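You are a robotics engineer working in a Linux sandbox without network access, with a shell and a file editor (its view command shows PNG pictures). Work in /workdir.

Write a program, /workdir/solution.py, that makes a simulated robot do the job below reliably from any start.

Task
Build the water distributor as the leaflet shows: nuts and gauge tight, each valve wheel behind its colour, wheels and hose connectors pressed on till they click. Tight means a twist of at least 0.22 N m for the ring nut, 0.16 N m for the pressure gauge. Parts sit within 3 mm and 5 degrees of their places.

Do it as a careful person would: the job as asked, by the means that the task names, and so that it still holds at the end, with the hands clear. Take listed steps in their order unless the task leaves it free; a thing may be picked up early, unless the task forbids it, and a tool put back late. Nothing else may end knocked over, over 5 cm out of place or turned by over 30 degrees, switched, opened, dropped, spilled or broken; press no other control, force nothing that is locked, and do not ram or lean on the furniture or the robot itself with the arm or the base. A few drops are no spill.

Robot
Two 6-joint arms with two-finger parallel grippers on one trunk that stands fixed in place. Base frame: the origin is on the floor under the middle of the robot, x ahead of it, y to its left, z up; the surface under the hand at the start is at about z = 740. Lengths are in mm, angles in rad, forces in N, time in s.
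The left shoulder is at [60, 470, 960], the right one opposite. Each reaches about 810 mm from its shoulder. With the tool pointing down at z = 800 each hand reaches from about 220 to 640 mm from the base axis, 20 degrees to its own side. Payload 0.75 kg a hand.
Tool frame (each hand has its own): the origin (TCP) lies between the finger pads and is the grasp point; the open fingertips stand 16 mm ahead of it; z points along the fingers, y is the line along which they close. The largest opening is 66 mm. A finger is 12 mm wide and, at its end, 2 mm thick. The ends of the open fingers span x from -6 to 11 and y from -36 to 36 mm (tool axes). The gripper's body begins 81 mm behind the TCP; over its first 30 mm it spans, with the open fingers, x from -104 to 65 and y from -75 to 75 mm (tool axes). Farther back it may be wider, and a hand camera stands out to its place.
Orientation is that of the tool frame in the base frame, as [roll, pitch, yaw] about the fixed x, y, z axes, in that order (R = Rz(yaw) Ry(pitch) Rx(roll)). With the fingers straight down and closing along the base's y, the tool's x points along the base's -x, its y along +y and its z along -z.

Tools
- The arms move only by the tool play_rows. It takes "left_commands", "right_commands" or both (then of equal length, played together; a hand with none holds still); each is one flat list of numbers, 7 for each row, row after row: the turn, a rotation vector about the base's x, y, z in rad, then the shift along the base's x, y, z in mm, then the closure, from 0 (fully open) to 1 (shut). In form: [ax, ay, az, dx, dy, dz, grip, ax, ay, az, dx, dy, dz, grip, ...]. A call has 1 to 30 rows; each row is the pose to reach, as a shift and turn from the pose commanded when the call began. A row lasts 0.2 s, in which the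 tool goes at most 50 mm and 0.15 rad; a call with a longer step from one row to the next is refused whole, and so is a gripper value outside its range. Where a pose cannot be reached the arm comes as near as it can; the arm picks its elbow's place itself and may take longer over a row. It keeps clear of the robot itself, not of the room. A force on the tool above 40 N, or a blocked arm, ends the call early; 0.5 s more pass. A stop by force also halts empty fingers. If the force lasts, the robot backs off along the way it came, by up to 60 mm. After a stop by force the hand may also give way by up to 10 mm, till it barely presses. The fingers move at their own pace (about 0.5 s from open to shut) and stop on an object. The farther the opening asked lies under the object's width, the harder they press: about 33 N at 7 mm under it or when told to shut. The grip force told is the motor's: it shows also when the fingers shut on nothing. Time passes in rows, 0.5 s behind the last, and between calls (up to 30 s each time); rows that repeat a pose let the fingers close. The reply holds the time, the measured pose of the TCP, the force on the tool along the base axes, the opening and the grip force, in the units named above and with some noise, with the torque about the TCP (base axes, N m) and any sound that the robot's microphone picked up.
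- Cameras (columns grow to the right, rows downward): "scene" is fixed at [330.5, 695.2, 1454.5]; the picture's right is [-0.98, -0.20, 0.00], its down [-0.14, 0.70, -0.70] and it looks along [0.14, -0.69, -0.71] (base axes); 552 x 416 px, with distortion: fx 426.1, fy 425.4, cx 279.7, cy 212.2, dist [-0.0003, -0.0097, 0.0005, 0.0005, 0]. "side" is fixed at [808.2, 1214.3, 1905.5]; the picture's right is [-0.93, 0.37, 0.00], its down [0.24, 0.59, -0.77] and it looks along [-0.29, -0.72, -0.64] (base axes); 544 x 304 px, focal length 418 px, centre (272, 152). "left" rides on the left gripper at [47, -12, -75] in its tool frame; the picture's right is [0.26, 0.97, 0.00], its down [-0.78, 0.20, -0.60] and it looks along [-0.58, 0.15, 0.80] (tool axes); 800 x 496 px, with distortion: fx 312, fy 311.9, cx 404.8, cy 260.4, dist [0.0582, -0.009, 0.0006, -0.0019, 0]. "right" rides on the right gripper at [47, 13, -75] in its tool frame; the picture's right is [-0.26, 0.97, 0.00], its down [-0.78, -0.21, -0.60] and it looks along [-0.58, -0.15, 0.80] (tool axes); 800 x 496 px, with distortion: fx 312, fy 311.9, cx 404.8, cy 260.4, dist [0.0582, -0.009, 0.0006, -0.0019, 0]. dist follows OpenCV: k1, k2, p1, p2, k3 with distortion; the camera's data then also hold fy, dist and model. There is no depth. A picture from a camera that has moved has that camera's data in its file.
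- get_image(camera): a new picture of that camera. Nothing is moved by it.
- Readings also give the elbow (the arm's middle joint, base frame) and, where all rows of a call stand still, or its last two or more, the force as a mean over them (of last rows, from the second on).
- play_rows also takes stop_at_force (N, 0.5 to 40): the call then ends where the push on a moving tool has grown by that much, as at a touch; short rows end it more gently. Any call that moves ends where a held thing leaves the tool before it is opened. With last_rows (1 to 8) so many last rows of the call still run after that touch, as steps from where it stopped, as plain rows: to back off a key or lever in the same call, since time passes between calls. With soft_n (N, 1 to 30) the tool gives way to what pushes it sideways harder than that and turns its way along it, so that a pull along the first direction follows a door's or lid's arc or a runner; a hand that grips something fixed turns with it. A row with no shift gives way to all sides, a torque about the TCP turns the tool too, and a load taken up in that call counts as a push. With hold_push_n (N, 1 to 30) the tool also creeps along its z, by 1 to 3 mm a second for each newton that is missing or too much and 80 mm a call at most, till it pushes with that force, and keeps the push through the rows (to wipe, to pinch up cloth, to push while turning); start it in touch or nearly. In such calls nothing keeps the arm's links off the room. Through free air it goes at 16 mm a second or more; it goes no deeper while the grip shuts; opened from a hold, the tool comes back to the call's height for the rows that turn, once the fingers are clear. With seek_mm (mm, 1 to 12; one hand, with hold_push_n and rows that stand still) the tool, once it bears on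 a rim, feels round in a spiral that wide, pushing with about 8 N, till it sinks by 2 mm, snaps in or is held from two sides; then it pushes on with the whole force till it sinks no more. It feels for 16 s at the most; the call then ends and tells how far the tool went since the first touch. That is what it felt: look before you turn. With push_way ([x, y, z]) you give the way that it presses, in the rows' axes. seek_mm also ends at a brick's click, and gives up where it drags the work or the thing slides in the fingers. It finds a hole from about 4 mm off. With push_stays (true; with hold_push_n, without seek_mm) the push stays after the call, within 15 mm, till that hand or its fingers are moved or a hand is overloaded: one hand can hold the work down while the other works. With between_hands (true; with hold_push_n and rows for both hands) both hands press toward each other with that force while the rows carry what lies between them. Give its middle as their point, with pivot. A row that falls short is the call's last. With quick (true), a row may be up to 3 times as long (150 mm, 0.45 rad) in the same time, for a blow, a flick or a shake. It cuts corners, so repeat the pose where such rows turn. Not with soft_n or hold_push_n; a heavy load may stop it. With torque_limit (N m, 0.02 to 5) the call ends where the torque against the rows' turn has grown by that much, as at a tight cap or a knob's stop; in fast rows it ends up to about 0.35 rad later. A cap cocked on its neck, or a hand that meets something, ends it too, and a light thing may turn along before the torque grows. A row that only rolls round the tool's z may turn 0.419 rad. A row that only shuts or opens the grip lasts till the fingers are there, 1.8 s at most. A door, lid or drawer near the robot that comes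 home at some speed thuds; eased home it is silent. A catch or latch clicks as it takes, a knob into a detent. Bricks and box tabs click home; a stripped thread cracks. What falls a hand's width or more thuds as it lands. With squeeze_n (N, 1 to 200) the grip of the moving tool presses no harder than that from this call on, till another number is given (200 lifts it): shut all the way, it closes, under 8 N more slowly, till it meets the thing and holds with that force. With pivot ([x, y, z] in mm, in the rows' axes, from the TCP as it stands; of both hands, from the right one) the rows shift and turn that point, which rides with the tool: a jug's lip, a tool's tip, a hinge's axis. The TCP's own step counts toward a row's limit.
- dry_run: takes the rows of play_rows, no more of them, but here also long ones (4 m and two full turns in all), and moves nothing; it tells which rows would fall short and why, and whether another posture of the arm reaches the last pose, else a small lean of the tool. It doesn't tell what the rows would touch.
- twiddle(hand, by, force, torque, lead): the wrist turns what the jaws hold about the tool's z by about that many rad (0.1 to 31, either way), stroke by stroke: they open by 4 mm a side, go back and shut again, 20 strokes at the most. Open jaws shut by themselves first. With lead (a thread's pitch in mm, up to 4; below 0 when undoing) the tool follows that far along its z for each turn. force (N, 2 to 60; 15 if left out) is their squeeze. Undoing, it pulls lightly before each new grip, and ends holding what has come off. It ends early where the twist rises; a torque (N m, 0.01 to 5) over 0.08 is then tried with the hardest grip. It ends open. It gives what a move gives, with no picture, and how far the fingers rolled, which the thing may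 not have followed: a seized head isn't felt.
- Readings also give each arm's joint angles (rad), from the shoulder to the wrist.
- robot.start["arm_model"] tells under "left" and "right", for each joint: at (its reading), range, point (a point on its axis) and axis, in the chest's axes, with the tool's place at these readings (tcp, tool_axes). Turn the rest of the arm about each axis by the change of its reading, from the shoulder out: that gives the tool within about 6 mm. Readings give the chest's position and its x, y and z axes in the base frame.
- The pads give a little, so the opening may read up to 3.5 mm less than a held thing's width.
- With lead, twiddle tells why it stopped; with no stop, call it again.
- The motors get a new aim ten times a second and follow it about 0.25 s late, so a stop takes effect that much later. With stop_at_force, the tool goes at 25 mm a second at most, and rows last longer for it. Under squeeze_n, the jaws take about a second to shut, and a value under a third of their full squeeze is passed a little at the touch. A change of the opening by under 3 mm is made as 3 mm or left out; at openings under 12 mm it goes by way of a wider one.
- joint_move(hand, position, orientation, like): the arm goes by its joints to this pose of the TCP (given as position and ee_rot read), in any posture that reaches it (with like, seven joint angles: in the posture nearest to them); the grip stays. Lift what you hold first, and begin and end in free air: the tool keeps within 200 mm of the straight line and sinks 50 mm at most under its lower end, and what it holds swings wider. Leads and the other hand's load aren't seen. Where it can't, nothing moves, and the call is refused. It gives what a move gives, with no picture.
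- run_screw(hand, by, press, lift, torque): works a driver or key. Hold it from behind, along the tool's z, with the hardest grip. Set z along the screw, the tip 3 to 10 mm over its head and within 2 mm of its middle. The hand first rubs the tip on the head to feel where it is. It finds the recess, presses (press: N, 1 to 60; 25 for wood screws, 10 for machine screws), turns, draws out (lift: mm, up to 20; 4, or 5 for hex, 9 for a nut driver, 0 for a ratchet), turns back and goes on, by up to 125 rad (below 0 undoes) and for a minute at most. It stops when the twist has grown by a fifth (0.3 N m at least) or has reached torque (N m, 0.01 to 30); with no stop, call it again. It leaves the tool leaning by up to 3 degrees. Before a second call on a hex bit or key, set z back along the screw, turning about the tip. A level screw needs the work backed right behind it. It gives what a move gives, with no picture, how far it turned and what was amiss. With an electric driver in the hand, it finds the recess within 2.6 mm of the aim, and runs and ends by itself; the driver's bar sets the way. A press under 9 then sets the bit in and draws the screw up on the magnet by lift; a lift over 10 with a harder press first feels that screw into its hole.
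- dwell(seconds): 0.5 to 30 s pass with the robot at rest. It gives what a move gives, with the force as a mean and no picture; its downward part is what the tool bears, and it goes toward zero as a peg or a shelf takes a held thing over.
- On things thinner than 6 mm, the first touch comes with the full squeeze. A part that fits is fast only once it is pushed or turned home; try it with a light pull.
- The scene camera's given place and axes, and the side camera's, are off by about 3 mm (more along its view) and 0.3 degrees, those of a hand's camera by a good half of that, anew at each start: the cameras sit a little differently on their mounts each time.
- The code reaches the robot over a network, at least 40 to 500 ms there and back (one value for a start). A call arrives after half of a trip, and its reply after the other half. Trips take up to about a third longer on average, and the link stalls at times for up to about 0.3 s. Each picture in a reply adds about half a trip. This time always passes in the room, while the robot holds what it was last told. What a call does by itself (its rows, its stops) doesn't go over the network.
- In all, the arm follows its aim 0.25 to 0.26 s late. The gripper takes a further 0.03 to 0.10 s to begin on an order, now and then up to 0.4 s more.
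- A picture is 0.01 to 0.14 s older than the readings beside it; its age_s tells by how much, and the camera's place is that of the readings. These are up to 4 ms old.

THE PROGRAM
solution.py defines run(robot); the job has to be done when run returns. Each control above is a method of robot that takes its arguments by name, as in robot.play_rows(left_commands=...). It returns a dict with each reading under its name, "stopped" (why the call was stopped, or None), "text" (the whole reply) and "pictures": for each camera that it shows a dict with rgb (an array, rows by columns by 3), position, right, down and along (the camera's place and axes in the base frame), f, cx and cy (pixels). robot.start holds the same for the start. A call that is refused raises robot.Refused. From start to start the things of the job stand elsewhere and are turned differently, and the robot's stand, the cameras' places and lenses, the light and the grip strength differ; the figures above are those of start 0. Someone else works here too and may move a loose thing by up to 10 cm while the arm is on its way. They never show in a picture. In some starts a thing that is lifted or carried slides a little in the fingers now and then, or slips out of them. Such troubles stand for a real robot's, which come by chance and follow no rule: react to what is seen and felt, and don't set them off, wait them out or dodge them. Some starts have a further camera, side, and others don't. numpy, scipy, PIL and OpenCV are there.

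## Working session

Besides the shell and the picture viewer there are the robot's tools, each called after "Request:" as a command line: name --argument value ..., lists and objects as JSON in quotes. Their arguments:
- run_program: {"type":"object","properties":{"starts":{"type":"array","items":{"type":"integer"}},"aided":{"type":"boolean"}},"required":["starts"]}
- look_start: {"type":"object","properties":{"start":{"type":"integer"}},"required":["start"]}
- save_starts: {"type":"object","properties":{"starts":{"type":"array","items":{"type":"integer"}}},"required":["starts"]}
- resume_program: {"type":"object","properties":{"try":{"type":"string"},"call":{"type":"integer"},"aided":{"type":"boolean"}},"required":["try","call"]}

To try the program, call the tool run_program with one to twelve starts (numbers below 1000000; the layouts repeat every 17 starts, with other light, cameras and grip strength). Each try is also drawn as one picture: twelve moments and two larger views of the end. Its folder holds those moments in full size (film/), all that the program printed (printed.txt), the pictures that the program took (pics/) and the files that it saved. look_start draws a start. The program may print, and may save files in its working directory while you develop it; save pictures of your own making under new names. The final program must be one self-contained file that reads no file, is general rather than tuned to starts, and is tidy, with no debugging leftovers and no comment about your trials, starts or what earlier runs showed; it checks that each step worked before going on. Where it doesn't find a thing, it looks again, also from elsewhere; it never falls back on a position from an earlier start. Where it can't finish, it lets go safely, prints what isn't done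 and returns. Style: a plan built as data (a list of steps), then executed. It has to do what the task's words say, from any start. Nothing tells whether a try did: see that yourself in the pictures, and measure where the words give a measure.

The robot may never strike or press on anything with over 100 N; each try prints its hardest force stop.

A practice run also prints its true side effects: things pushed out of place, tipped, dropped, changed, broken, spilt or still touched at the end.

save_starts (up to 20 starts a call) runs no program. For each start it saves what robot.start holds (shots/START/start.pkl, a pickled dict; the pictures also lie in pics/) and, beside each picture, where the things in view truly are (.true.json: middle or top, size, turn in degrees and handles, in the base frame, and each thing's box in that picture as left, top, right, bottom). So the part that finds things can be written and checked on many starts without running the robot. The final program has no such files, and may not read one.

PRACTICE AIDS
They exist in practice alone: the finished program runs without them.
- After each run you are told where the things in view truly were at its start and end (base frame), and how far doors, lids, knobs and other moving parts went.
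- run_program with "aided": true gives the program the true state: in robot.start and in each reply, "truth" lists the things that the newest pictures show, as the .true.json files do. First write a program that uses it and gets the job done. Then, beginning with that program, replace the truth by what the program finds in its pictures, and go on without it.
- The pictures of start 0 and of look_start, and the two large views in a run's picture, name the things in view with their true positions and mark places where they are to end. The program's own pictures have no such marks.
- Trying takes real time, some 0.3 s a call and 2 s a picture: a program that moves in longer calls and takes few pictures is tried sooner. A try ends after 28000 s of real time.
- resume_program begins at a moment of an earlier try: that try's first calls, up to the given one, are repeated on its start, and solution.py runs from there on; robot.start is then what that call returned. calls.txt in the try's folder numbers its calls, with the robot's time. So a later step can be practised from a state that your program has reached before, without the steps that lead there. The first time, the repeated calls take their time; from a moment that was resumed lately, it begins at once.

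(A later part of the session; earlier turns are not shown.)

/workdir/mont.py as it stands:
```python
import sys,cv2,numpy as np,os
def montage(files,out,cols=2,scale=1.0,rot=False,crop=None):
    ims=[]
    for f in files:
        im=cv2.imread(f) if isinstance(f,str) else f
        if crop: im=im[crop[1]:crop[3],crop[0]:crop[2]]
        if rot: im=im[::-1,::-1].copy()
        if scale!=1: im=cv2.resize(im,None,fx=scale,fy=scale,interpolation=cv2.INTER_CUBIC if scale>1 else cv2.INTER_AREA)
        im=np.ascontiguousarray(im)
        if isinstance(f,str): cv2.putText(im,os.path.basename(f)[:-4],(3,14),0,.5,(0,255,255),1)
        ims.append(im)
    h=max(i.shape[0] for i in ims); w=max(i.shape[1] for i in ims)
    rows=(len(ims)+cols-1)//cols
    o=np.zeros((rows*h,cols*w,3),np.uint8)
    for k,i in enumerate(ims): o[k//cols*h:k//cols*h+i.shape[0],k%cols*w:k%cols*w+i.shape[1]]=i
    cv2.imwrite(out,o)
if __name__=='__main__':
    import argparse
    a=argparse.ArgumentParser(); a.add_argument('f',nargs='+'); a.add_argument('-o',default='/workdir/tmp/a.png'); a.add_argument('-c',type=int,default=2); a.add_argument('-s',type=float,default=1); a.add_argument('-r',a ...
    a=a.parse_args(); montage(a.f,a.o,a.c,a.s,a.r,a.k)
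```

View /workdir/tmp/a.png

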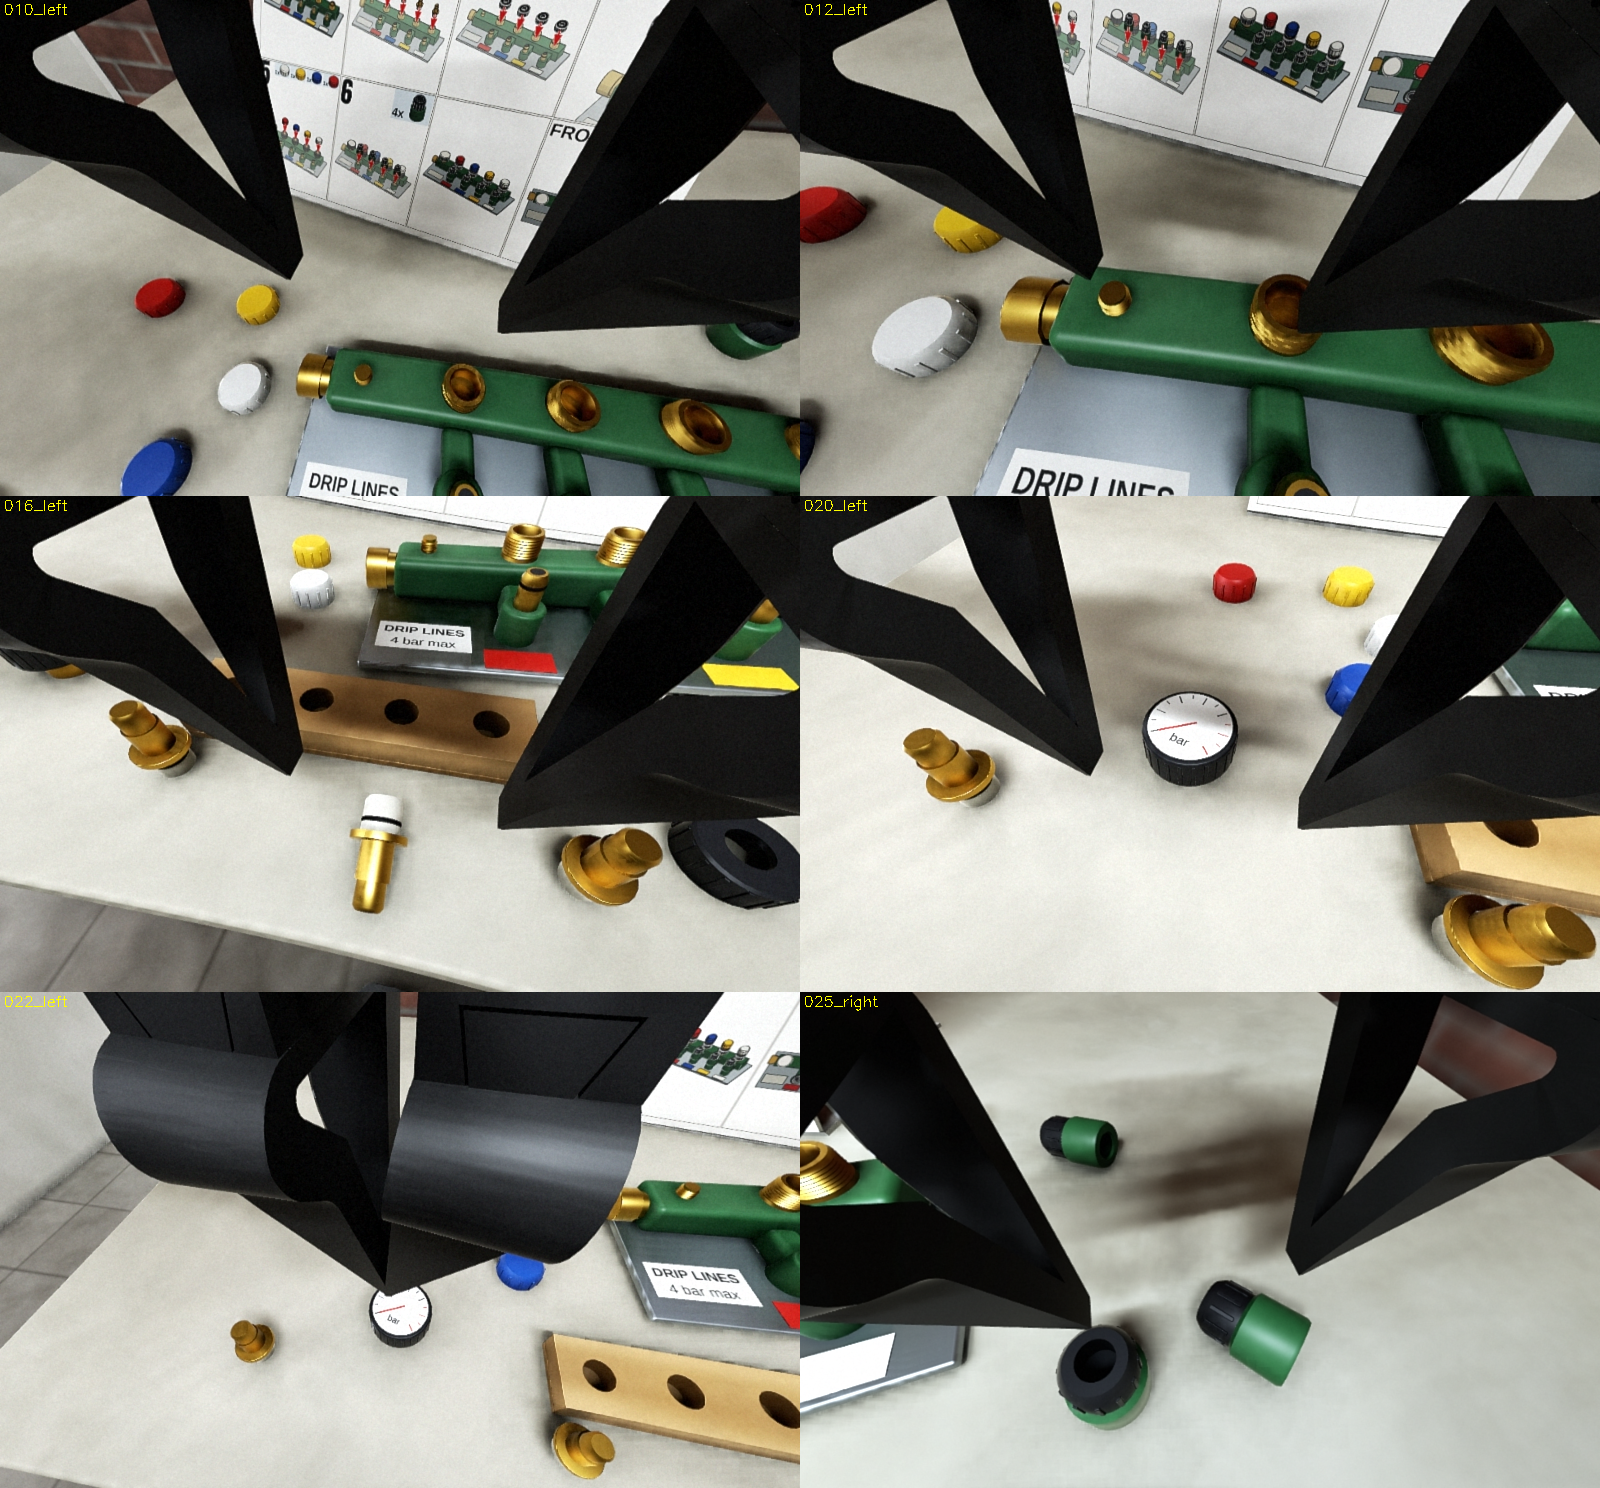

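```bash
cd /workdir; mkdir -p dev; cat > dev/base.py <<'EOF'
import numpy as np, time, pickle, json, os
from scipy.spatial.transform import Rotation as Rot
np.set_printoptions(precision=2,suppress=True,linewidth=200)
DOWN=np.diag([-1.,1,-1])
Rz=lambda a:Rot.from_euler('z',a,degrees=True).as_matrix()
Ry=lambda a:Rot.from_euler('y',a,degrees=True).as_matrix()
Rx=lambda a:Rot.from_euler('x',a,degrees=True).as_matrix()
def rv(R): return Rot.from_matrix(R).as_rotvec()
def Rv(w): return Rot.from_rotvec(w).as_matrix()
class Dev:
    def __init__(s,robot):
        s.robot=robot; s.r=robot.start; s.g={'left':0,'right':0}; s.log=[]; s.truth=robot.start.get('truth')
        for h in s.g:
            if s.r[h+'_gripper_force']>3: s.g[h]=1
    def pose(s,h):
        return np.array(s.r[h+'_position']), Rot.from_euler('xyz',s.r[h+'_ee_rot']).as_matrix()
    def extra(s,r):
        keep=[l for l in r['text'].split('\n') if not l.startswith(('clock','left_','right_','chest','left joints','right joints'))]
        return ' | '.join(keep)
    def show(s,h,tag=''):
        r=s.r; print(tag,h,np.array(r[h+'_position']),'F',np.array(r[h+'_ft_force']),'T',np.array(r[h+'_ft_torque']),'w',r[h+'_width'],r[h+'_gripper_force'],s.extra(r))
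    def rows(s,h,rows,**k):
        s.r=s.robot.play_rows(**{h+'_commands':[float(x) for row in rows for x in row]},**k); return s.r
    def rel(s,h,d=(0,0,0),w=(0,0,0),g=None,step=30,hold=0,n=None,quiet=False,**k):
        if g is not None: s.g[h]=g
        d=np.array(d,float); w=np.array(w,float)
        n=n or int(max(np.linalg.norm(d)/step,np.linalg.norm(w)/.12))+1
        rows=[list(w*i/n)+list(d*i/n)+[s.g[h]] for i in range(1,n+1)]
        rows+=[rows[-1]]*hold
        s.rows(h,rows,**k)
        if not quiet: s.show(h,'rel')
    def goto(s,h,p,R,g=None,it=1,**k):
        for i in range(it):
            p0,R0=s.pose(h)
            s.rel(h,np.array(p)-p0,rv(R@R0.T),g,quiet=True,**k)
        p1,R1=s.pose(h)
        print('goto',h,np.array(p),'err',p1-p,np.degrees(rv(R1@R.T)),s.extra(s.r))
    def grip(s,h,g,**k):
        s.rel(h,g=g,hold=2,quiet=True,**k); s.show(h,'grip')
    def pic(s,c,tag=''):
        r=s.robot.get_image(camera=c); s.truth=r.get('truth',s.truth)
        s.log.append(dict(cam=c,tag=tag,pic=r['pictures'][c],truth=s.truth,read={k:v for k,v in s.r.items() if k not in('pictures','text','truth')}))
        return r['pictures'][c]
    def save(s): pickle.dump(s.log,open('log.pkl','wb'))
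EOF
cat > solution.py <<'EOF'
import sys; sys.path.insert(0,'/workdir/dev')
from base import *
def run(robot):
    D=Dev(robot)
    D.goto('right',[330,-350,1000],DOWN)
    D.goto('left',[440,90,950],Rz(-30)@Ry(-25)@DOWN); D.pic('left')
    D.goto('left',[500,60,930],Rz(-20)@Ry(-30)@DOWN); D.pic('left')
    D.goto('left',[470,20,930],Rz(-20)@Ry(-30)@DOWN); D.pic('left')
    D.goto('left',[450,90,860],Rz(-86)@DOWN); D.pic('left')
    D.goto('left',[474,60,820],Rz(-86)@DOWN,it=2); D.pic('left')
    D.goto('left',[474,60,775],Rz(-86)@DOWN,it=2); D.pic('left')
    D.grip('left',1); D.pic('left')
    for i in range(4):
        D.rel('left',[-6,0,0],hold=2)
    D.pic('scene'); print(D.truth[0])
    for i in range(4):
        D.rel('left',[0,6,0],hold=2)
    D.pic('scene'); print(D.truth[0])
    for i in range(6):
        D.rel('left',[0,0,6],hold=2)
    D.pic('scene'); print(D.truth[0])
    D.pic('left')
    D.rel('left',[0,0,-36],hold=2)
    D.grip('left',0)
    D.rel('left',[0,0,80])
    D.save()
EOF
```

```text
(no output)
```

Request:
run_program --starts '[0]' --aided true

```text
start 0: the program ran to its end; ended at 37 s after 38 calls; force stops 0; side effects: none; picture: runs/003_start0/film.png
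truly, at the start (base frame, mm): water distributor middle [451.0, -60.0, 767.0], turned -86.0 degrees; valve insert middle [288.0, 175.0, 761.0], turned 114.0 degrees; valve insert middle [309.0, 373.0, 761.0], turned 42.0 degrees; valve insert middle [269.0, -16.0, 761.0], turned -71.0 degrees; valve insert middle [261.0, 66.0, 750.0], turned 99.0 degrees; ring nut middle [289.0, -73.0, 747.0], turned -86.0 degrees; ring nut middle [300.0, -139.0, 747.0], turned -100.0 degrees; ring nut middle [330.0, -222.0, 747.0], turned -74.0 degrees; ring nut middle [314.0, -288.0, 747.0], turned -89.0 degrees; pressure gauge middle [344.0, 281.0, 755.0], turned -106.0 degrees; red valve wheel middle [513.0, 277.0, 749.0], turned -178.0 degrees; blue valve wheel middle [403.0, 194.0, 749.0], turned -94.0 degrees; yellow valve wheel middle [524.0, 188.0, 749.0], turned -70.0 degrees; white valve wheel middle [458.0, 164.0, 749.0], turned -83.0 degrees; hose connector middle [377.0, -307.0, 762.0], turned -96.0 degrees; hose connector middle [383.0, -371.0, 756.0], turned 41.0 degrees
truly, at the end (base frame, mm): water distributor middle [427.0, -39.0, 767.0], turned -80.0 degrees; valve insert middle [278.0, 175.0, 761.0], turned 120.0 degrees; valve insert middle [309.0, 373.0, 761.0], turned 42.0 degrees; valve insert middle [269.0, -16.0, 761.0], turned -71.0 degrees; valve insert middle [261.0, 66.0, 751.0], turned 99.0 degrees; ring nut middle [289.0, -73.0, 747.0], turned -86.0 degrees; ring nut middle [300.0, -139.0, 747.0], turned -100.0 degrees; ring nut middle [330.0, -222.0, 747.0], turned -74.0 degrees; ring nut middle [314.0, -288.0, 747.0], turned -89.0 degrees; pressure gauge middle [344.0, 281.0, 755.0], turned -106.0 degrees; red valve wheel middle [513.0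, 277.0, 749.0], turned -178.0 degrees; blue valve wheel middle [403.0, 194.0, 749.0], turned -94.0 degrees; yellow valve wheel middle [524.0, 188.0, 749.0], turned -70.0 degrees; white valve wheel middle [458.0, 164.0, 749.0], turned -83.0 degrees; hose connector middle [377.0, -307.0, 762.0], turned -96.0 degrees; hose connector middle [383.0, -371.0, 756.0], turned 41.0 degrees
goto right [ 330 -350 1000] err [1.5 2.1 0.6] [-0.03 -0.    0.09] 
goto left [440  90 950] err [-3.9  1.7  4.4] [-0.82  0.62  0.16] 
goto left [500  60 930] err [-5.3 -0.8 -7.8] [ 0.86  0.51 -1.22] 
goto left [470  20 930] err [4.8 4.1 1.6] [0.33 0.1  0.47] 
goto left [450  90 860] err [-1.6 -3.3  0.8] [-0.82  1.7   0.58] 
goto left [474  60 820] err [ 0.  -1.7 -0.4] [-0.    0.02 -0.09] 
goto left [474  60 775] err [-0.6  0.4 -1.1] [ 0.02 -0.26 -0.21] 
grip left [476.5  61.9 773.3] F [-3.2  5.6  1.2] T [-0.1  -0.11 -0.05] w 39.1 33.7 
rel left [476.3  62.2 773.2] F [ 16.2 -13.2   2.4] T [ 0.28  0.71 -0.08] w 39.1 33.0 
rel left [474.1  63.  773.2] F [ 19.2 -15.3   0.6] T [0.23 0.67 0.05] w 38.9 32.9 
rel left [470.3  64.4 773. ] F [ 19.2 -16.2  -0.1] T [0.08 0.61 0.24] w 39.1 33.0 
rel left [465.5  66.3 773. ] F [ 19.5 -15.6   0.3] T [0.06 0.62 0.32] w 39.1 32.5 
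{'name': 'water distributor', 'centre': [444.0, -58.0, 767.0], 'size': [357.0, 124.0, 54.0], 'yaw': -83.0, 'tilt': 0, 'foot_top_z': [740.0, 794.0]}
rel left [461.1  68.5 772.8] F [ 18.  -16.3   0.6] T [-0.01  0.49  0.45] w 39.3 33.4 
rel left [458.1  70.1 772.6] F [ 16.9 -16.3  -0.5] T [0.02 0.69 0.64] w 39.5 33.0 
rel left [455.2  72.2 772.6] F [ 17.3 -17.4   0.8] T [0.   0.67 0.68] w 39.8 32.7 
rel left [451.7  75.  772.7] F [ 17.1 -17.8   0. ] T [-0.04  0.69  0.67] w 39.9 32.5 
{'name': 'water distributor', 'centre': [436.0, -51.0, 767.0], 'size': [357.0, 124.0, 54.0], 'yaw': -81.0, 'tilt': 0, 'foot_top_z': [740.0, 794.0]}
rel left [451.2  75.4 772.8] F [ 12.  -14.6  -3.1] T [-0.5  -0.3   0.73] w 40.0 33.2 
rel left [448.8  77.4 773.1] F [ 14.  -16.4  -5.2] T [-0.39  0.04  0.7 ] w 40.0 33.2 
rel left [445.6  80.9 773.5] F [ 13.7 -15.1  -9.7] T [-0.38  0.06  0.59] w 40.0 32.7 
rel left [443.3  83.2 773.7] F [ 10.9 -11.9 -11.7] T [-0.36 -0.03  0.6 ] w 40.0 33.3 
rel left [441.5  85.2 774. ] F [ 11.1 -14.  -15.8] T [-0.36 -0.27  0.65] w 40.0 33.2 
rel left [439.9  87.  774.3] F [ 10.5 -13.1 -16.4] T [-0.32 -0.33  0.61] w 40.0 33.3 
{'name': 'water distributor', 'centre': [427.0, -39.0, 767.0], 'size': [357.0, 124.0, 54.0], 'yaw': -80.0, 'tilt': 0, 'foot_top_z': [740.0, 794.0]}
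rel left [440.2  87.1 774.2] F [-3.8  1.6 13.2] T [0.26 0.71 0.61] w 40.0 33.0 
grip left [445.3  85.  771.7] F [-4.6  4.   1.6] T [-0.05 -0.02  0.06] w 65.9 0.0 
rel left [443.6  86.5 834.6] F [ 0.3  1.8 -3.4] T [-0.08 -0.02  0.07] w 65.9 0.1
```

```bash
cd /workdir; ls runs/003_start0/pics/*.png | tr '\n' ' '; P=runs/003_start0/pics; python3 mont.py $(ls $P/*left.png | sed -n '2,7p') -r
```

```text
runs/003_start0/pics/000_left.png runs/003_start0/pics/000_right.png runs/003_start0/pics/000_scene.png runs/003_start0/pics/000_side.png runs/003_start0/pics/003_left.png runs/003_start0/pics/006_left.png runs/003_start0/pics/008_left.png runs/003_start0/pics/010_left.png runs/003_start0/pics/014_left.png runs/003_start0/pics/017_left.png runs/003_start0/pics/019_left.png runs/003_start0/pics/025_scene.png runs/003_start0/pics/030_scene.png runs/003_start0/pics/038_scene.png runs/003_start0/pics/039_left.png 
```

View /workdir/tmp/a.png

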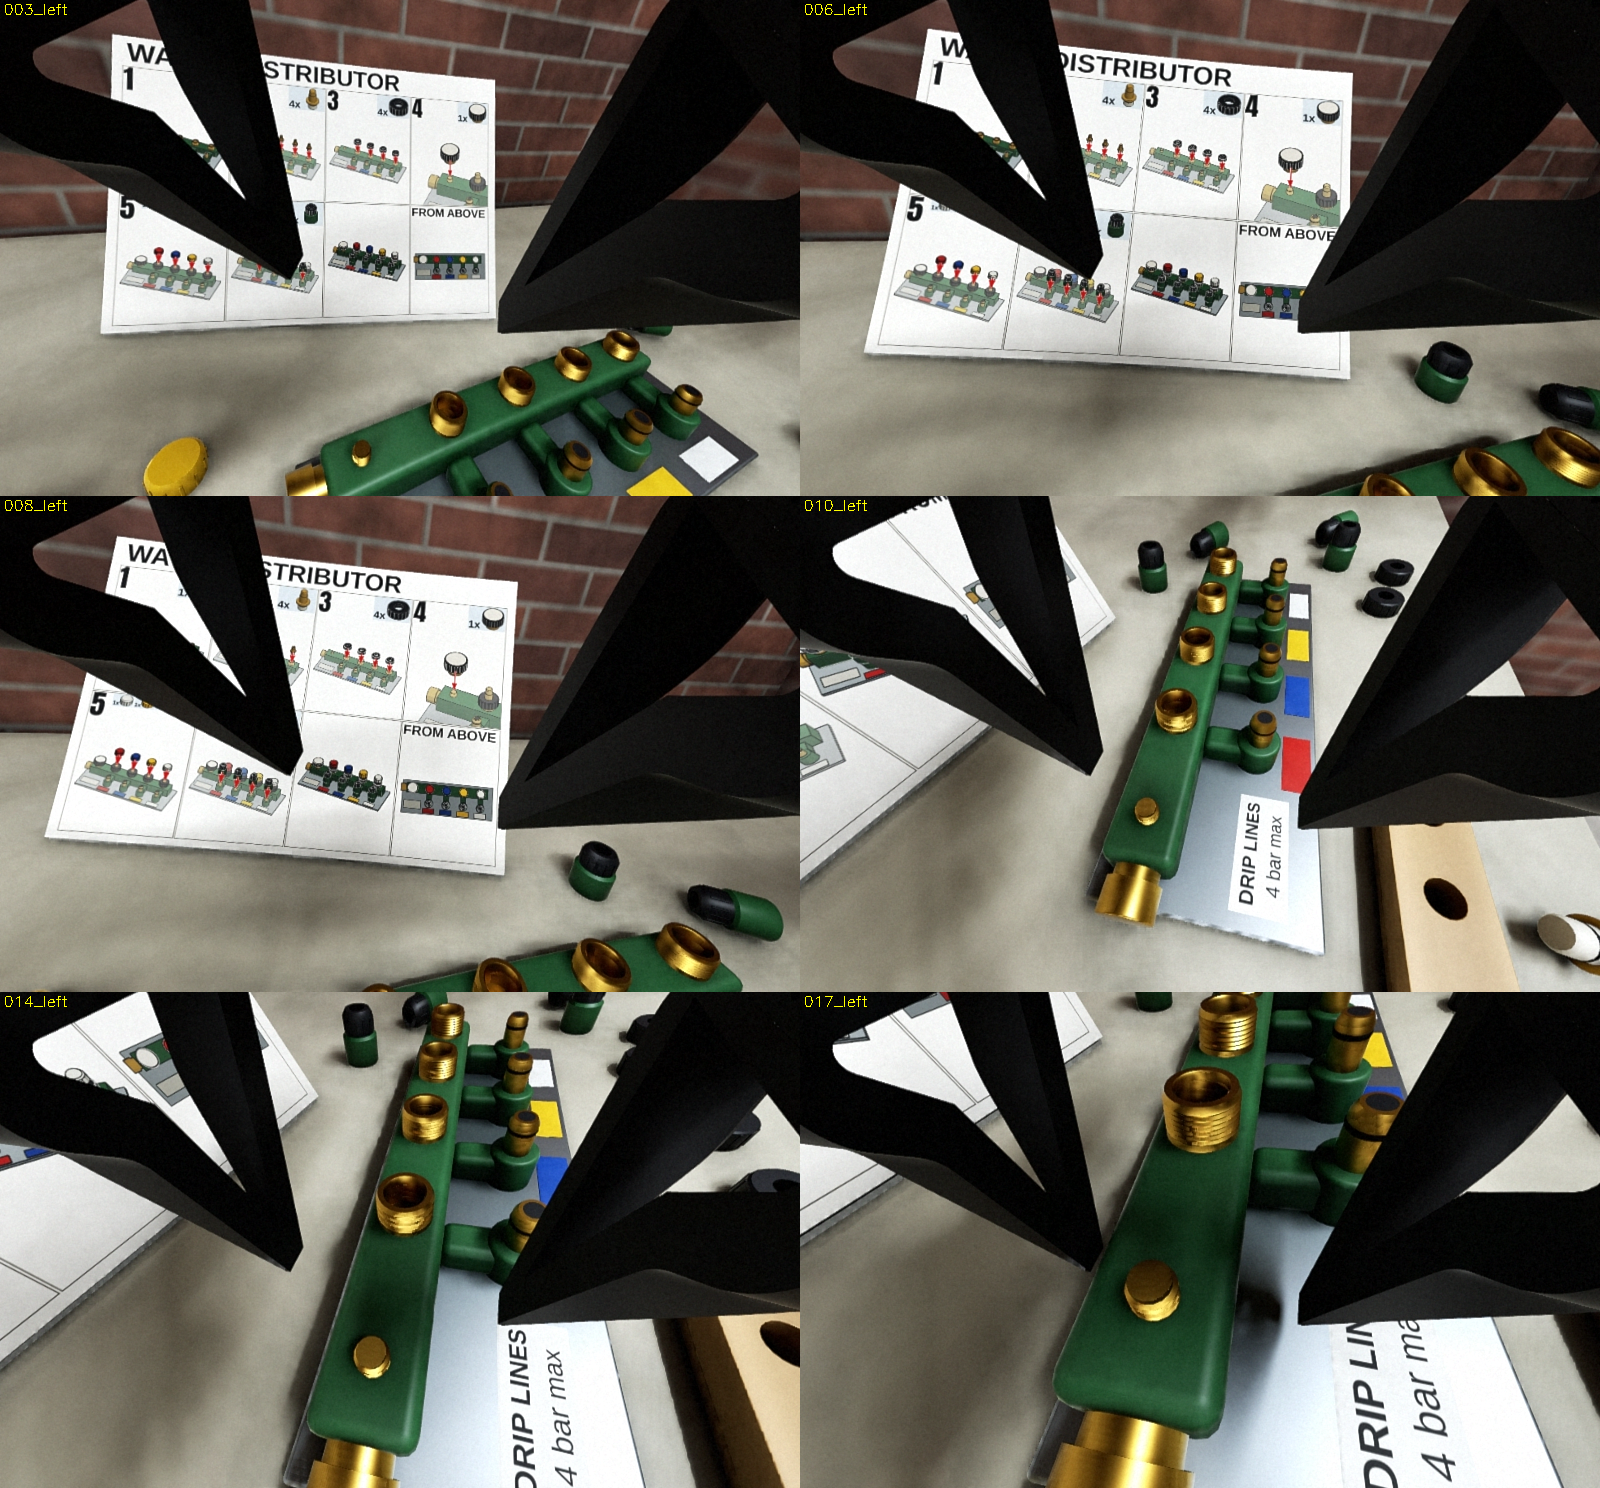

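```bash
cd /workdir; cat > dev/kin.py <<'EOF'
import numpy as np
from scipy.spatial.transform import Rotation as Rot
def rotm(ax,a):
    x,y,z=ax; c,s=np.cos(a),np.sin(a); C=1-c
    return np.array([[c+x*x*C,x*y*C-z*s,x*z*C+y*s],[y*x*C+z*s,c+y*y*C,y*z*C-x*s],[z*x*C-y*s,z*y*C+x*s,c+z*z*C]])
IDX=[0,1,3,4,5,6]
class Kin:
    def __init__(s,m,chest=(0,0,960)):
        s.q0=np.array(m['at'])[IDX]; s.rng=np.array(m['range'])[IDX]
        s.pt=np.array(m['point'])[IDX]+chest; s.ax=np.array(m['axis'])[IDX]; s.ax/=np.linalg.norm(s.ax,axis=1)[:,None]
        s.tcp=np.array(m['tcp'])+chest; s.R=Rot.from_matrix(np.array(m['tool_axes']).T).as_matrix()
        s.sh=s.pt[1]
    def fk(s,q,full=False):
        R=np.eye(3); t=np.zeros(3); P=[];A=[]
        for i in range(6):
            P.append(R@s.pt[i]+t); A.append(R@s.ax[i])
            r=rotm(s.ax[i],q[i]-s.q0[i]); t=t+R@(s.pt[i]-r@s.pt[i]); R=R@r
        p=R@s.tcp+t
        if full: return p,R@s.R,np.array(P),np.array(A)
        return p,R@s.R
    def jac(s,q):
        p,R,P,A=s.fk(q,True); return np.vstack([np.cross(A,p-P).T,A.T])
    def ik(s,p,R,q):
        q=np.array(q,float)
        for i in range(60):
            p1,R1=s.fk(q); e=np.r_[(p-p1)/300,Rot.from_matrix(R@R1.T).as_rotvec()]
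            if np.linalg.norm(e)<1e-5: return q
            J=s.jac(q); J[:3]/=300
            d=np.linalg.solve(J.T@J+1e-4*np.eye(6),J.T@e); q+=d*min(1,.4/np.abs(d).max())
        return None
    def reach(s,p,R): return np.linalg.norm(np.array(p)-199.7*R[:,2]-s.sh)
EOF
cat > solution.py <<'EOF'
import sys; sys.path.insert(0,'/workdir/dev')
from base import *
from kin import *
def run(robot):
    D=Dev(robot); rng=np.random.default_rng(1)
    c=np.array(D.truth[0]['centre']); print(D.truth[0])
    for h,o,sg in (('left','right',1),('right','left',-1)):
        K=Kin(robot.start['arm_model'][h])
        D.goto(o,[300,-sg*400,950],DOWN)
        n=0
        while n<36:
            tgt=c+[rng.uniform(-60,40),rng.uniform(-100,100)+sg*40,0]
            yaw=-sg*45+rng.uniform(-90,90); tilt=rng.uniform(-35,35); roll=rng.uniform(-8,8)
            R=Rz(yaw)@Ry(-tilt)@Rx(roll)@DOWN
            dist=rng.uniform(130,260)
            ray=np.array([-0.25,0,1.]); ray/=np.linalg.norm(ray)
            p=tgt-R@(ray*dist)-R@np.array([47,0,-75])
            if K.reach(p,R)>585 or p[2]<835 or p[0]>c[0]+40: continue
            q=K.ik(p,R,K.q0)
            if q is None or abs(q[5])>2.6 or abs(q[3])>1.2 or q[4]<0.4: continue
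            D.goto(h,p,R,hold=2); D.pic(h); n+=1
            if n%6==0: D.pic('scene')
    D.save(); pickle.dump(robot.start,open('start.pkl','wb'))
EOF
```

```text
(no output)
```

Request:
run_program --starts '[5,14]' --aided true

```text
start 5: the program ran to its end; ended at 291 s after 158 calls; force stops 0; side effects: none; picture: runs/004_start5/film.png
truly, at the start (base frame, mm): water distributor middle [444.0, 48.0, 767.0], turned -91.0 degrees; valve insert middle [429.0, 484.0, 761.0], turned 47.0 degrees; valve insert middle [567.0, 24.0, 761.0], turned 123.0 degrees; valve insert middle [265.0, 235.0, 761.0], turned 138.0 degrees; valve insert middle [427.0, 263.0, 761.0], turned 41.0 degrees; ring nut middle [313.0, 19.0, 747.0], turned 46.0 degrees; ring nut middle [296.0, -45.0, 747.0], turned -83.0 degrees; ring nut middle [399.0, -173.0, 747.0], turned -109.0 degrees; ring nut middle [305.0, -141.0, 747.0], turned -57.0 degrees; pressure gauge middle [298.0, 315.0, 755.0], turned -59.0 degrees; red valve wheel middle [500.0, 386.0, 749.0], turned -59.0 degrees; blue valve wheel middle [373.0, 304.0, 749.0], turned 6.0 degrees; yellow valve wheel middle [519.0, 287.0, 749.0], turned -117.0 degrees; white valve wheel middle [309.0, 389.0, 749.0], turned -74.0 degrees; hose connector middle [550.0, -69.0, 762.0], turned -85.0 degrees; hose connector middle [361.0, -295.0, 762.0], turned -74.0 degrees
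truly, at the end (base frame, mm): water distributor middle [444.0, 48.0, 767.0], turned -91.0 degrees; valve insert middle [429.0, 484.0, 761.0], turned 47.0 degrees; valve insert middle [567.0, 24.0, 761.0], turned 123.0 degrees; valve insert middle [265.0, 235.0, 761.0], turned 138.0 degrees; valve insert middle [427.0, 263.0, 761.0], turned 41.0 degrees; ring nut middle [313.0, 19.0, 747.0], turned 46.0 degrees; ring nut middle [296.0, -45.0, 747.0], turned -83.0 degrees; ring nut middle [399.0, -173.0, 747.0], turned -109.0 degrees; ring nut middle [305.0, -141.0, 747.0], turned -57.0 degrees; pressure gauge middle [298.0, 315.0, 755.0], turned -59.0 degrees; red valve wheel middle [500.0, 386.0, 749.0], turned -59.0 degrees; blue valve wheel middle [373.0, 304.0, 749.0], turned 6.0 degrees; yellow valve wheel middle [519.0, 287.0, 749.0], turned -117.0 degrees; white valve wheel middle [309.0, 389.0, 749.0], turned -74.0 degrees; hose connector middle [550.0, -69.0, 762.0], turned -85.0 degrees; hose connector middle [361.0, -295.0, 762.0], turned -74.0 degrees
err [ 2.06 -3.33 12.74] [1.07 1.16 0.45] 
goto right [391.64 -24.9  907.88] err [ -1.84   4.   -10.98] [-0.34  1.05  0.76] 
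goto right [387.45  -2.88 898.35] err [-0.75 -1.22  4.85] [-3.9   0.29  0.25] 
goto right [446.12   8.82 886.76] err [-0.32 -0.02  5.44] [0.19 3.03 0.21] 
goto right [422.15 -76.06 844.57] err [ 0.25 -0.94 -6.27] [-0.87 -0.32  0.41] 
goto right [380.13 -13.57 905.55] err [ 1.87 -3.93 -5.45] [-0.29  0.47 -0.1 ] 
goto right [ 378.22 -113.13  914.29] err [-0.02  6.23  9.21] [ 1.02  0.07 -0.05] 
goto right [416.49 -85.2  912.23] err [-2.59 -2.9   4.07] [ 0.74  0.34 -0.18] 
goto right [356.73 -20.97 859.78] err [ 5.07 -4.03  0.62] [-2.51  0.64 -0.28] 
goto right [ 470.66 -116.84  916.73] err [-4.26  5.34 -0.33] [-1.06  2.71 -0.33] 
goto right [389.24 -52.51 917.57] err [ 3.36 -1.09 -8.77] [-1.73 -0.19  0.08] 
goto right [395.68  26.04 847.28] err [-0.98 -3.44  7.62] [-2.07 -1.21 -0.77] 
goto right [392.87 -23.37 888.92] err [-3.37  1.77 -9.92] [-0.38  2.39 -0.2 ] 
goto right [342.34  46.06 846.86] err [ 4.96 -1.16  9.54] [-2.54 -1.37  0.02] 
goto right [417.16 -81.35 873.35] err [-2.16  2.05 -6.95] [-0.41  0.16 -1.03] 
goto right [430.36 -12.   851.13] err [-3.36  0.8   6.77] [-0.18  3.06  0.42] 
goto right [436.49 -40.43 855.71] err [ 4.31 -2.97 -9.41] [-1.31  0.36  0.11] 
goto right [ 418.72 -109.62  890.6 ] err [-4.12  2.72  0.1 ] [ 0.11 -0.04  0.15] 
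goto right [404.3  -43.85 884.08] err [ 4.   -2.25 10.72] [-2.61 -1.07 -0.02] 
goto right [390.63 -29.79 855.05] err [-2.83  2.69  0.55] [ 0.02  1.1  -0.49] 
goto right [ 401.85 -113.18  869.33] err [ 0.05  1.88 -4.93] [0.32 1.63 0.37] 
goto right [460.42 -29.04 868.9 ] err [ 2.88 -5.26  2.5 ] [ 0.07 -0.54 -0.06] 
goto right [ 390.86 -110.31  880.34] err [ 1.74  2.41 -2.64] [-0.19  0.34  0.01] 
goto right [369.49 -26.81 862.36] err [-1.29 -2.39  5.34] [-1.43 -1.12  0.09] 
goto right [451.9  -69.82 870.76] err [-3.1   3.12 -1.16] [ 0.19  1.6  -0.65] 
goto right [457.2  -86.31 894.49] err [ 2.5  -1.29  0.61] [-2.41  0.73  0.65] 
goto right [451.24 -92.29 861.31] err [-4.04  2.19  0.09] [-1.99  2.28 -0.08] 
goto right [384.97   5.34 928.86] err [ 4.93 -2.74 -0.96] [-2.24 -0.35 -0.49] 
goto right [389.29 -28.01 918.76] err [ 0.81 -0.09  0.54] [-1.41 -0.59  0.03] 
goto right [373.56 -68.91 837.4 ] err [ 0.44 -0.89 -7.1 ] [-0.37  0.46 -0.05] 
goto right [386.33  11.57 905.27] err [-5.53  3.13  6.33] [0.38 2.62 0.05] 
goto right [392.14 -65.52 916.09] err [ 4.86 -1.28  1.91] [ 0.55  1.45 -0.08]

start 14: the program ran to its end; ended at 238 s after 158 calls; force stops 0; side effects: none; picture: runs/004_start14/film.png
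truly, at the start (base frame, mm): water distributor middle [445.0, -40.0, 767.0], turned -93.0 degrees; valve insert middle [287.0, 305.0, 761.0], turned -157.0 degrees; valve insert middle [588.0, 139.0, 761.0], turned 153.0 degrees; valve insert middle [277.0, 63.0, 761.0], turned 13.0 degrees; valve insert middle [267.0, 0.0, 761.0], turned 44.0 degrees; ring nut middle [284.0, -77.0, 747.0], turned 29.0 degrees; ring nut middle [334.0, -155.0, 747.0], turned -77.0 degrees; ring nut middle [328.0, -224.0, 747.0], turned -90.0 degrees; ring nut middle [329.0, -279.0, 747.0], turned -99.0 degrees; pressure gauge middle [317.0, 227.0, 755.0], turned 155.0 degrees; red valve wheel middle [552.0, 198.0, 749.0], turned -77.0 degrees; blue valve wheel middle [422.0, 203.0, 749.0], turned -104.0 degrees; yellow valve wheel middle [593.0, 77.0, 749.0], turned -85.0 degrees; white valve wheel middle [478.0, 291.0, 749.0], turned -125.0 degrees; hose connector middle [394.0, -260.0, 762.0], turned -84.0 degrees; hose connector middle [362.0, -375.0, 756.0], turned -101.0 degrees
truly, at the end (base frame, mm): water distributor middle [445.0, -40.0, 767.0], turned -93.0 degrees; valve insert middle [287.0, 305.0, 761.0], turned -157.0 degrees; valve insert middle [588.0, 139.0, 761.0], turned 153.0 degrees; valve insert middle [277.0, 63.0, 761.0], turned 13.0 degrees; valve insert middle [267.0, 0.0, 761.0], turned 44.0 degrees; ring nut middle [284.0, -77.0, 747.0], turned 29.0 degrees; ring nut middle [334.0, -155.0, 747.0], turned -77.0 degrees; ring nut middle [328.0, -224.0, 747.0], turned -90.0 degrees; ring nut middle [329.0, -279.0, 747.0], turned -99.0 degrees; pressure gauge middle [317.0, 227.0, 755.0], turned 155.0 degrees; red valve wheel middle [552.0, 198.0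, 749.0], turned -77.0 degrees; blue valve wheel middle [422.0, 203.0, 749.0], turned -104.0 degrees; yellow valve wheel middle [593.0, 77.0, 749.0], turned -85.0 degrees; white valve wheel middle [478.0, 291.0, 749.0], turned -125.0 degrees; hose connector middle [394.0, -260.0, 762.0], turned -84.0 degrees; hose connector middle [362.0, -375.0, 756.0], turned -101.0 degrees
] 
goto right [421.4  -90.44 861.26] err [2.5  2.74 8.84] [ 1.47 -0.31 -0.2 ] 
goto right [ 379.22 -201.13  914.29] err [-1.82  4.63 -1.39] [-0.59  0.35  0.53] 
goto right [ 477.89 -145.82  867.29] err [-4.69  0.62  3.71] [ 0.43 -0.14 -0.37] 
goto right [ 417.49 -173.2   912.23] err [ 4.01  0.9  -8.03] [0.22 0.84 0.14] 
goto right [ 357.73 -108.97  859.78] err [ 1.07 -7.63  9.32] [-2.72  0.87 -0.77] 
goto right [ 471.66 -204.84  916.73] err [-4.66  5.94 -3.13] [-0.85  2.58  0.14] 
goto right [ 390.24 -140.51  917.57] err [ 7.26 -2.49 -6.17] [-1.72 -0.08  0.  ] 
goto right [ 406.25 -126.12  907.18] err [-1.25 -2.18  7.02] [-0.45 -0.89  0.6 ] 
goto right [466.21 -16.7  837.25] err [0.09 2.1  1.15] [-0.53 -0.57 -0.32] 
goto right [396.68 -61.96 847.28] err [ -0.18  -3.34 -11.68] [-1.09  0.39  0.17] 
goto right [ 393.87 -111.37  888.92] err [-5.97  1.97 -0.52] [0.19 2.57 0.01] 
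goto right [343.34 -41.94 846.86] err [ 5.16 -1.86 10.14] [-2.46 -1.54 -0.32] 
goto right [ 418.16 -169.35  873.35] err [-0.86  3.05 -6.65] [ 0.09  0.35 -0.54] 
goto right [448.82 -88.37 896.7 ] err [-1.32  1.07  5.1 ] [-0.67 -0.53 -0.08] 
goto right [ 431.36 -100.    851.13] err [-0.76  0.8  -4.03] [-1.14  2.89  0.35] 
goto right [402.11 -48.99 858.16] err [ 3.09 -4.11  3.94] [-1.11 -1.22  0.49] 
goto right [ 458.32 -109.68  853.81] err [-2.52  2.58 -3.21] [-1.65  0.29  0.23] 
goto right [417.69 -65.17 854.26] err [ 2.01 -2.03 -7.26] [-0.08  1.29 -0.6 ] 
goto right [ 437.49 -128.43  855.71] err [-2.49  3.43  4.79] [0.62 2.47 1.67] 
goto right [ 419.72 -197.62  890.6 ] err [-3.12 -2.58 -0.6 ] [-0.48  0.33  0.51] 
goto right [ 458.5  -114.49  939.99] err [ 8.2  -0.91  7.31] [-2.49 -0.93  0.13] 
goto right [ 405.3  -131.85  884.08] err [-4.4  -1.85 -6.88] [-0.45  0.58  0.49] 
goto right [ 391.63 -117.79  855.05] err [-2.03  3.39  8.75] [ 0.98  0.78 -0.68] 
goto right [446.13 -51.55 911.62] err [-0.13  2.35 -4.02] [-0.51  0.46 -0.29] 
goto right [ 402.85 -201.18  869.33] err [ 2.95 -0.12  0.77] [0.77 1.19 0.33] 
goto right [ 461.42 -117.04  868.9 ] err [-2.22 -5.26  3.2 ] [ 0.14 -0.46  0.12] 
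goto right [ 391.86 -198.31  880.34] err [ 0.24  8.31 -4.84] [-0.06  0.42  0.4 ] 
goto right [367.39   1.66 841.15] err [ 2.31 -8.46  2.45] [-2.32 -0.41 -0.64] 
goto right [ 449.79 -106.16  931.63] err [-1.29  1.56 -0.53] [-0.61  0.24 -0.85] 
goto right [ 370.49 -114.81  862.36] err [ 3.01 -0.29 -2.96] [-0.1   1.08  0.54] 
goto right [395.89 -48.67 915.29] err [-0.49  2.17  4.71] [-0.78 -0.68  0.43]
```

```bash
cd /workdir; python3 - <<'EOF'
import pickle,numpy as np,cv2
from mont import montage
L=pickle.load(open('runs/004_start5/log.pkl','rb'))
ims=[]
for i,e in enumerate(L):
    if e['cam']=='scene': continue
    im=e['pic']['rgb'][::-1,::-1,::-1].copy(); im=cv2.resize(im,None,fx=.25,fy=.25,interpolation=cv2.INTER_AREA); cv2.putText(im,str(i),(2,14),0,.5,(0,255,255),1); ims.append(im)
montage(ims,'tmp/a.png',9)
EOF
```

```text
(no output)
```

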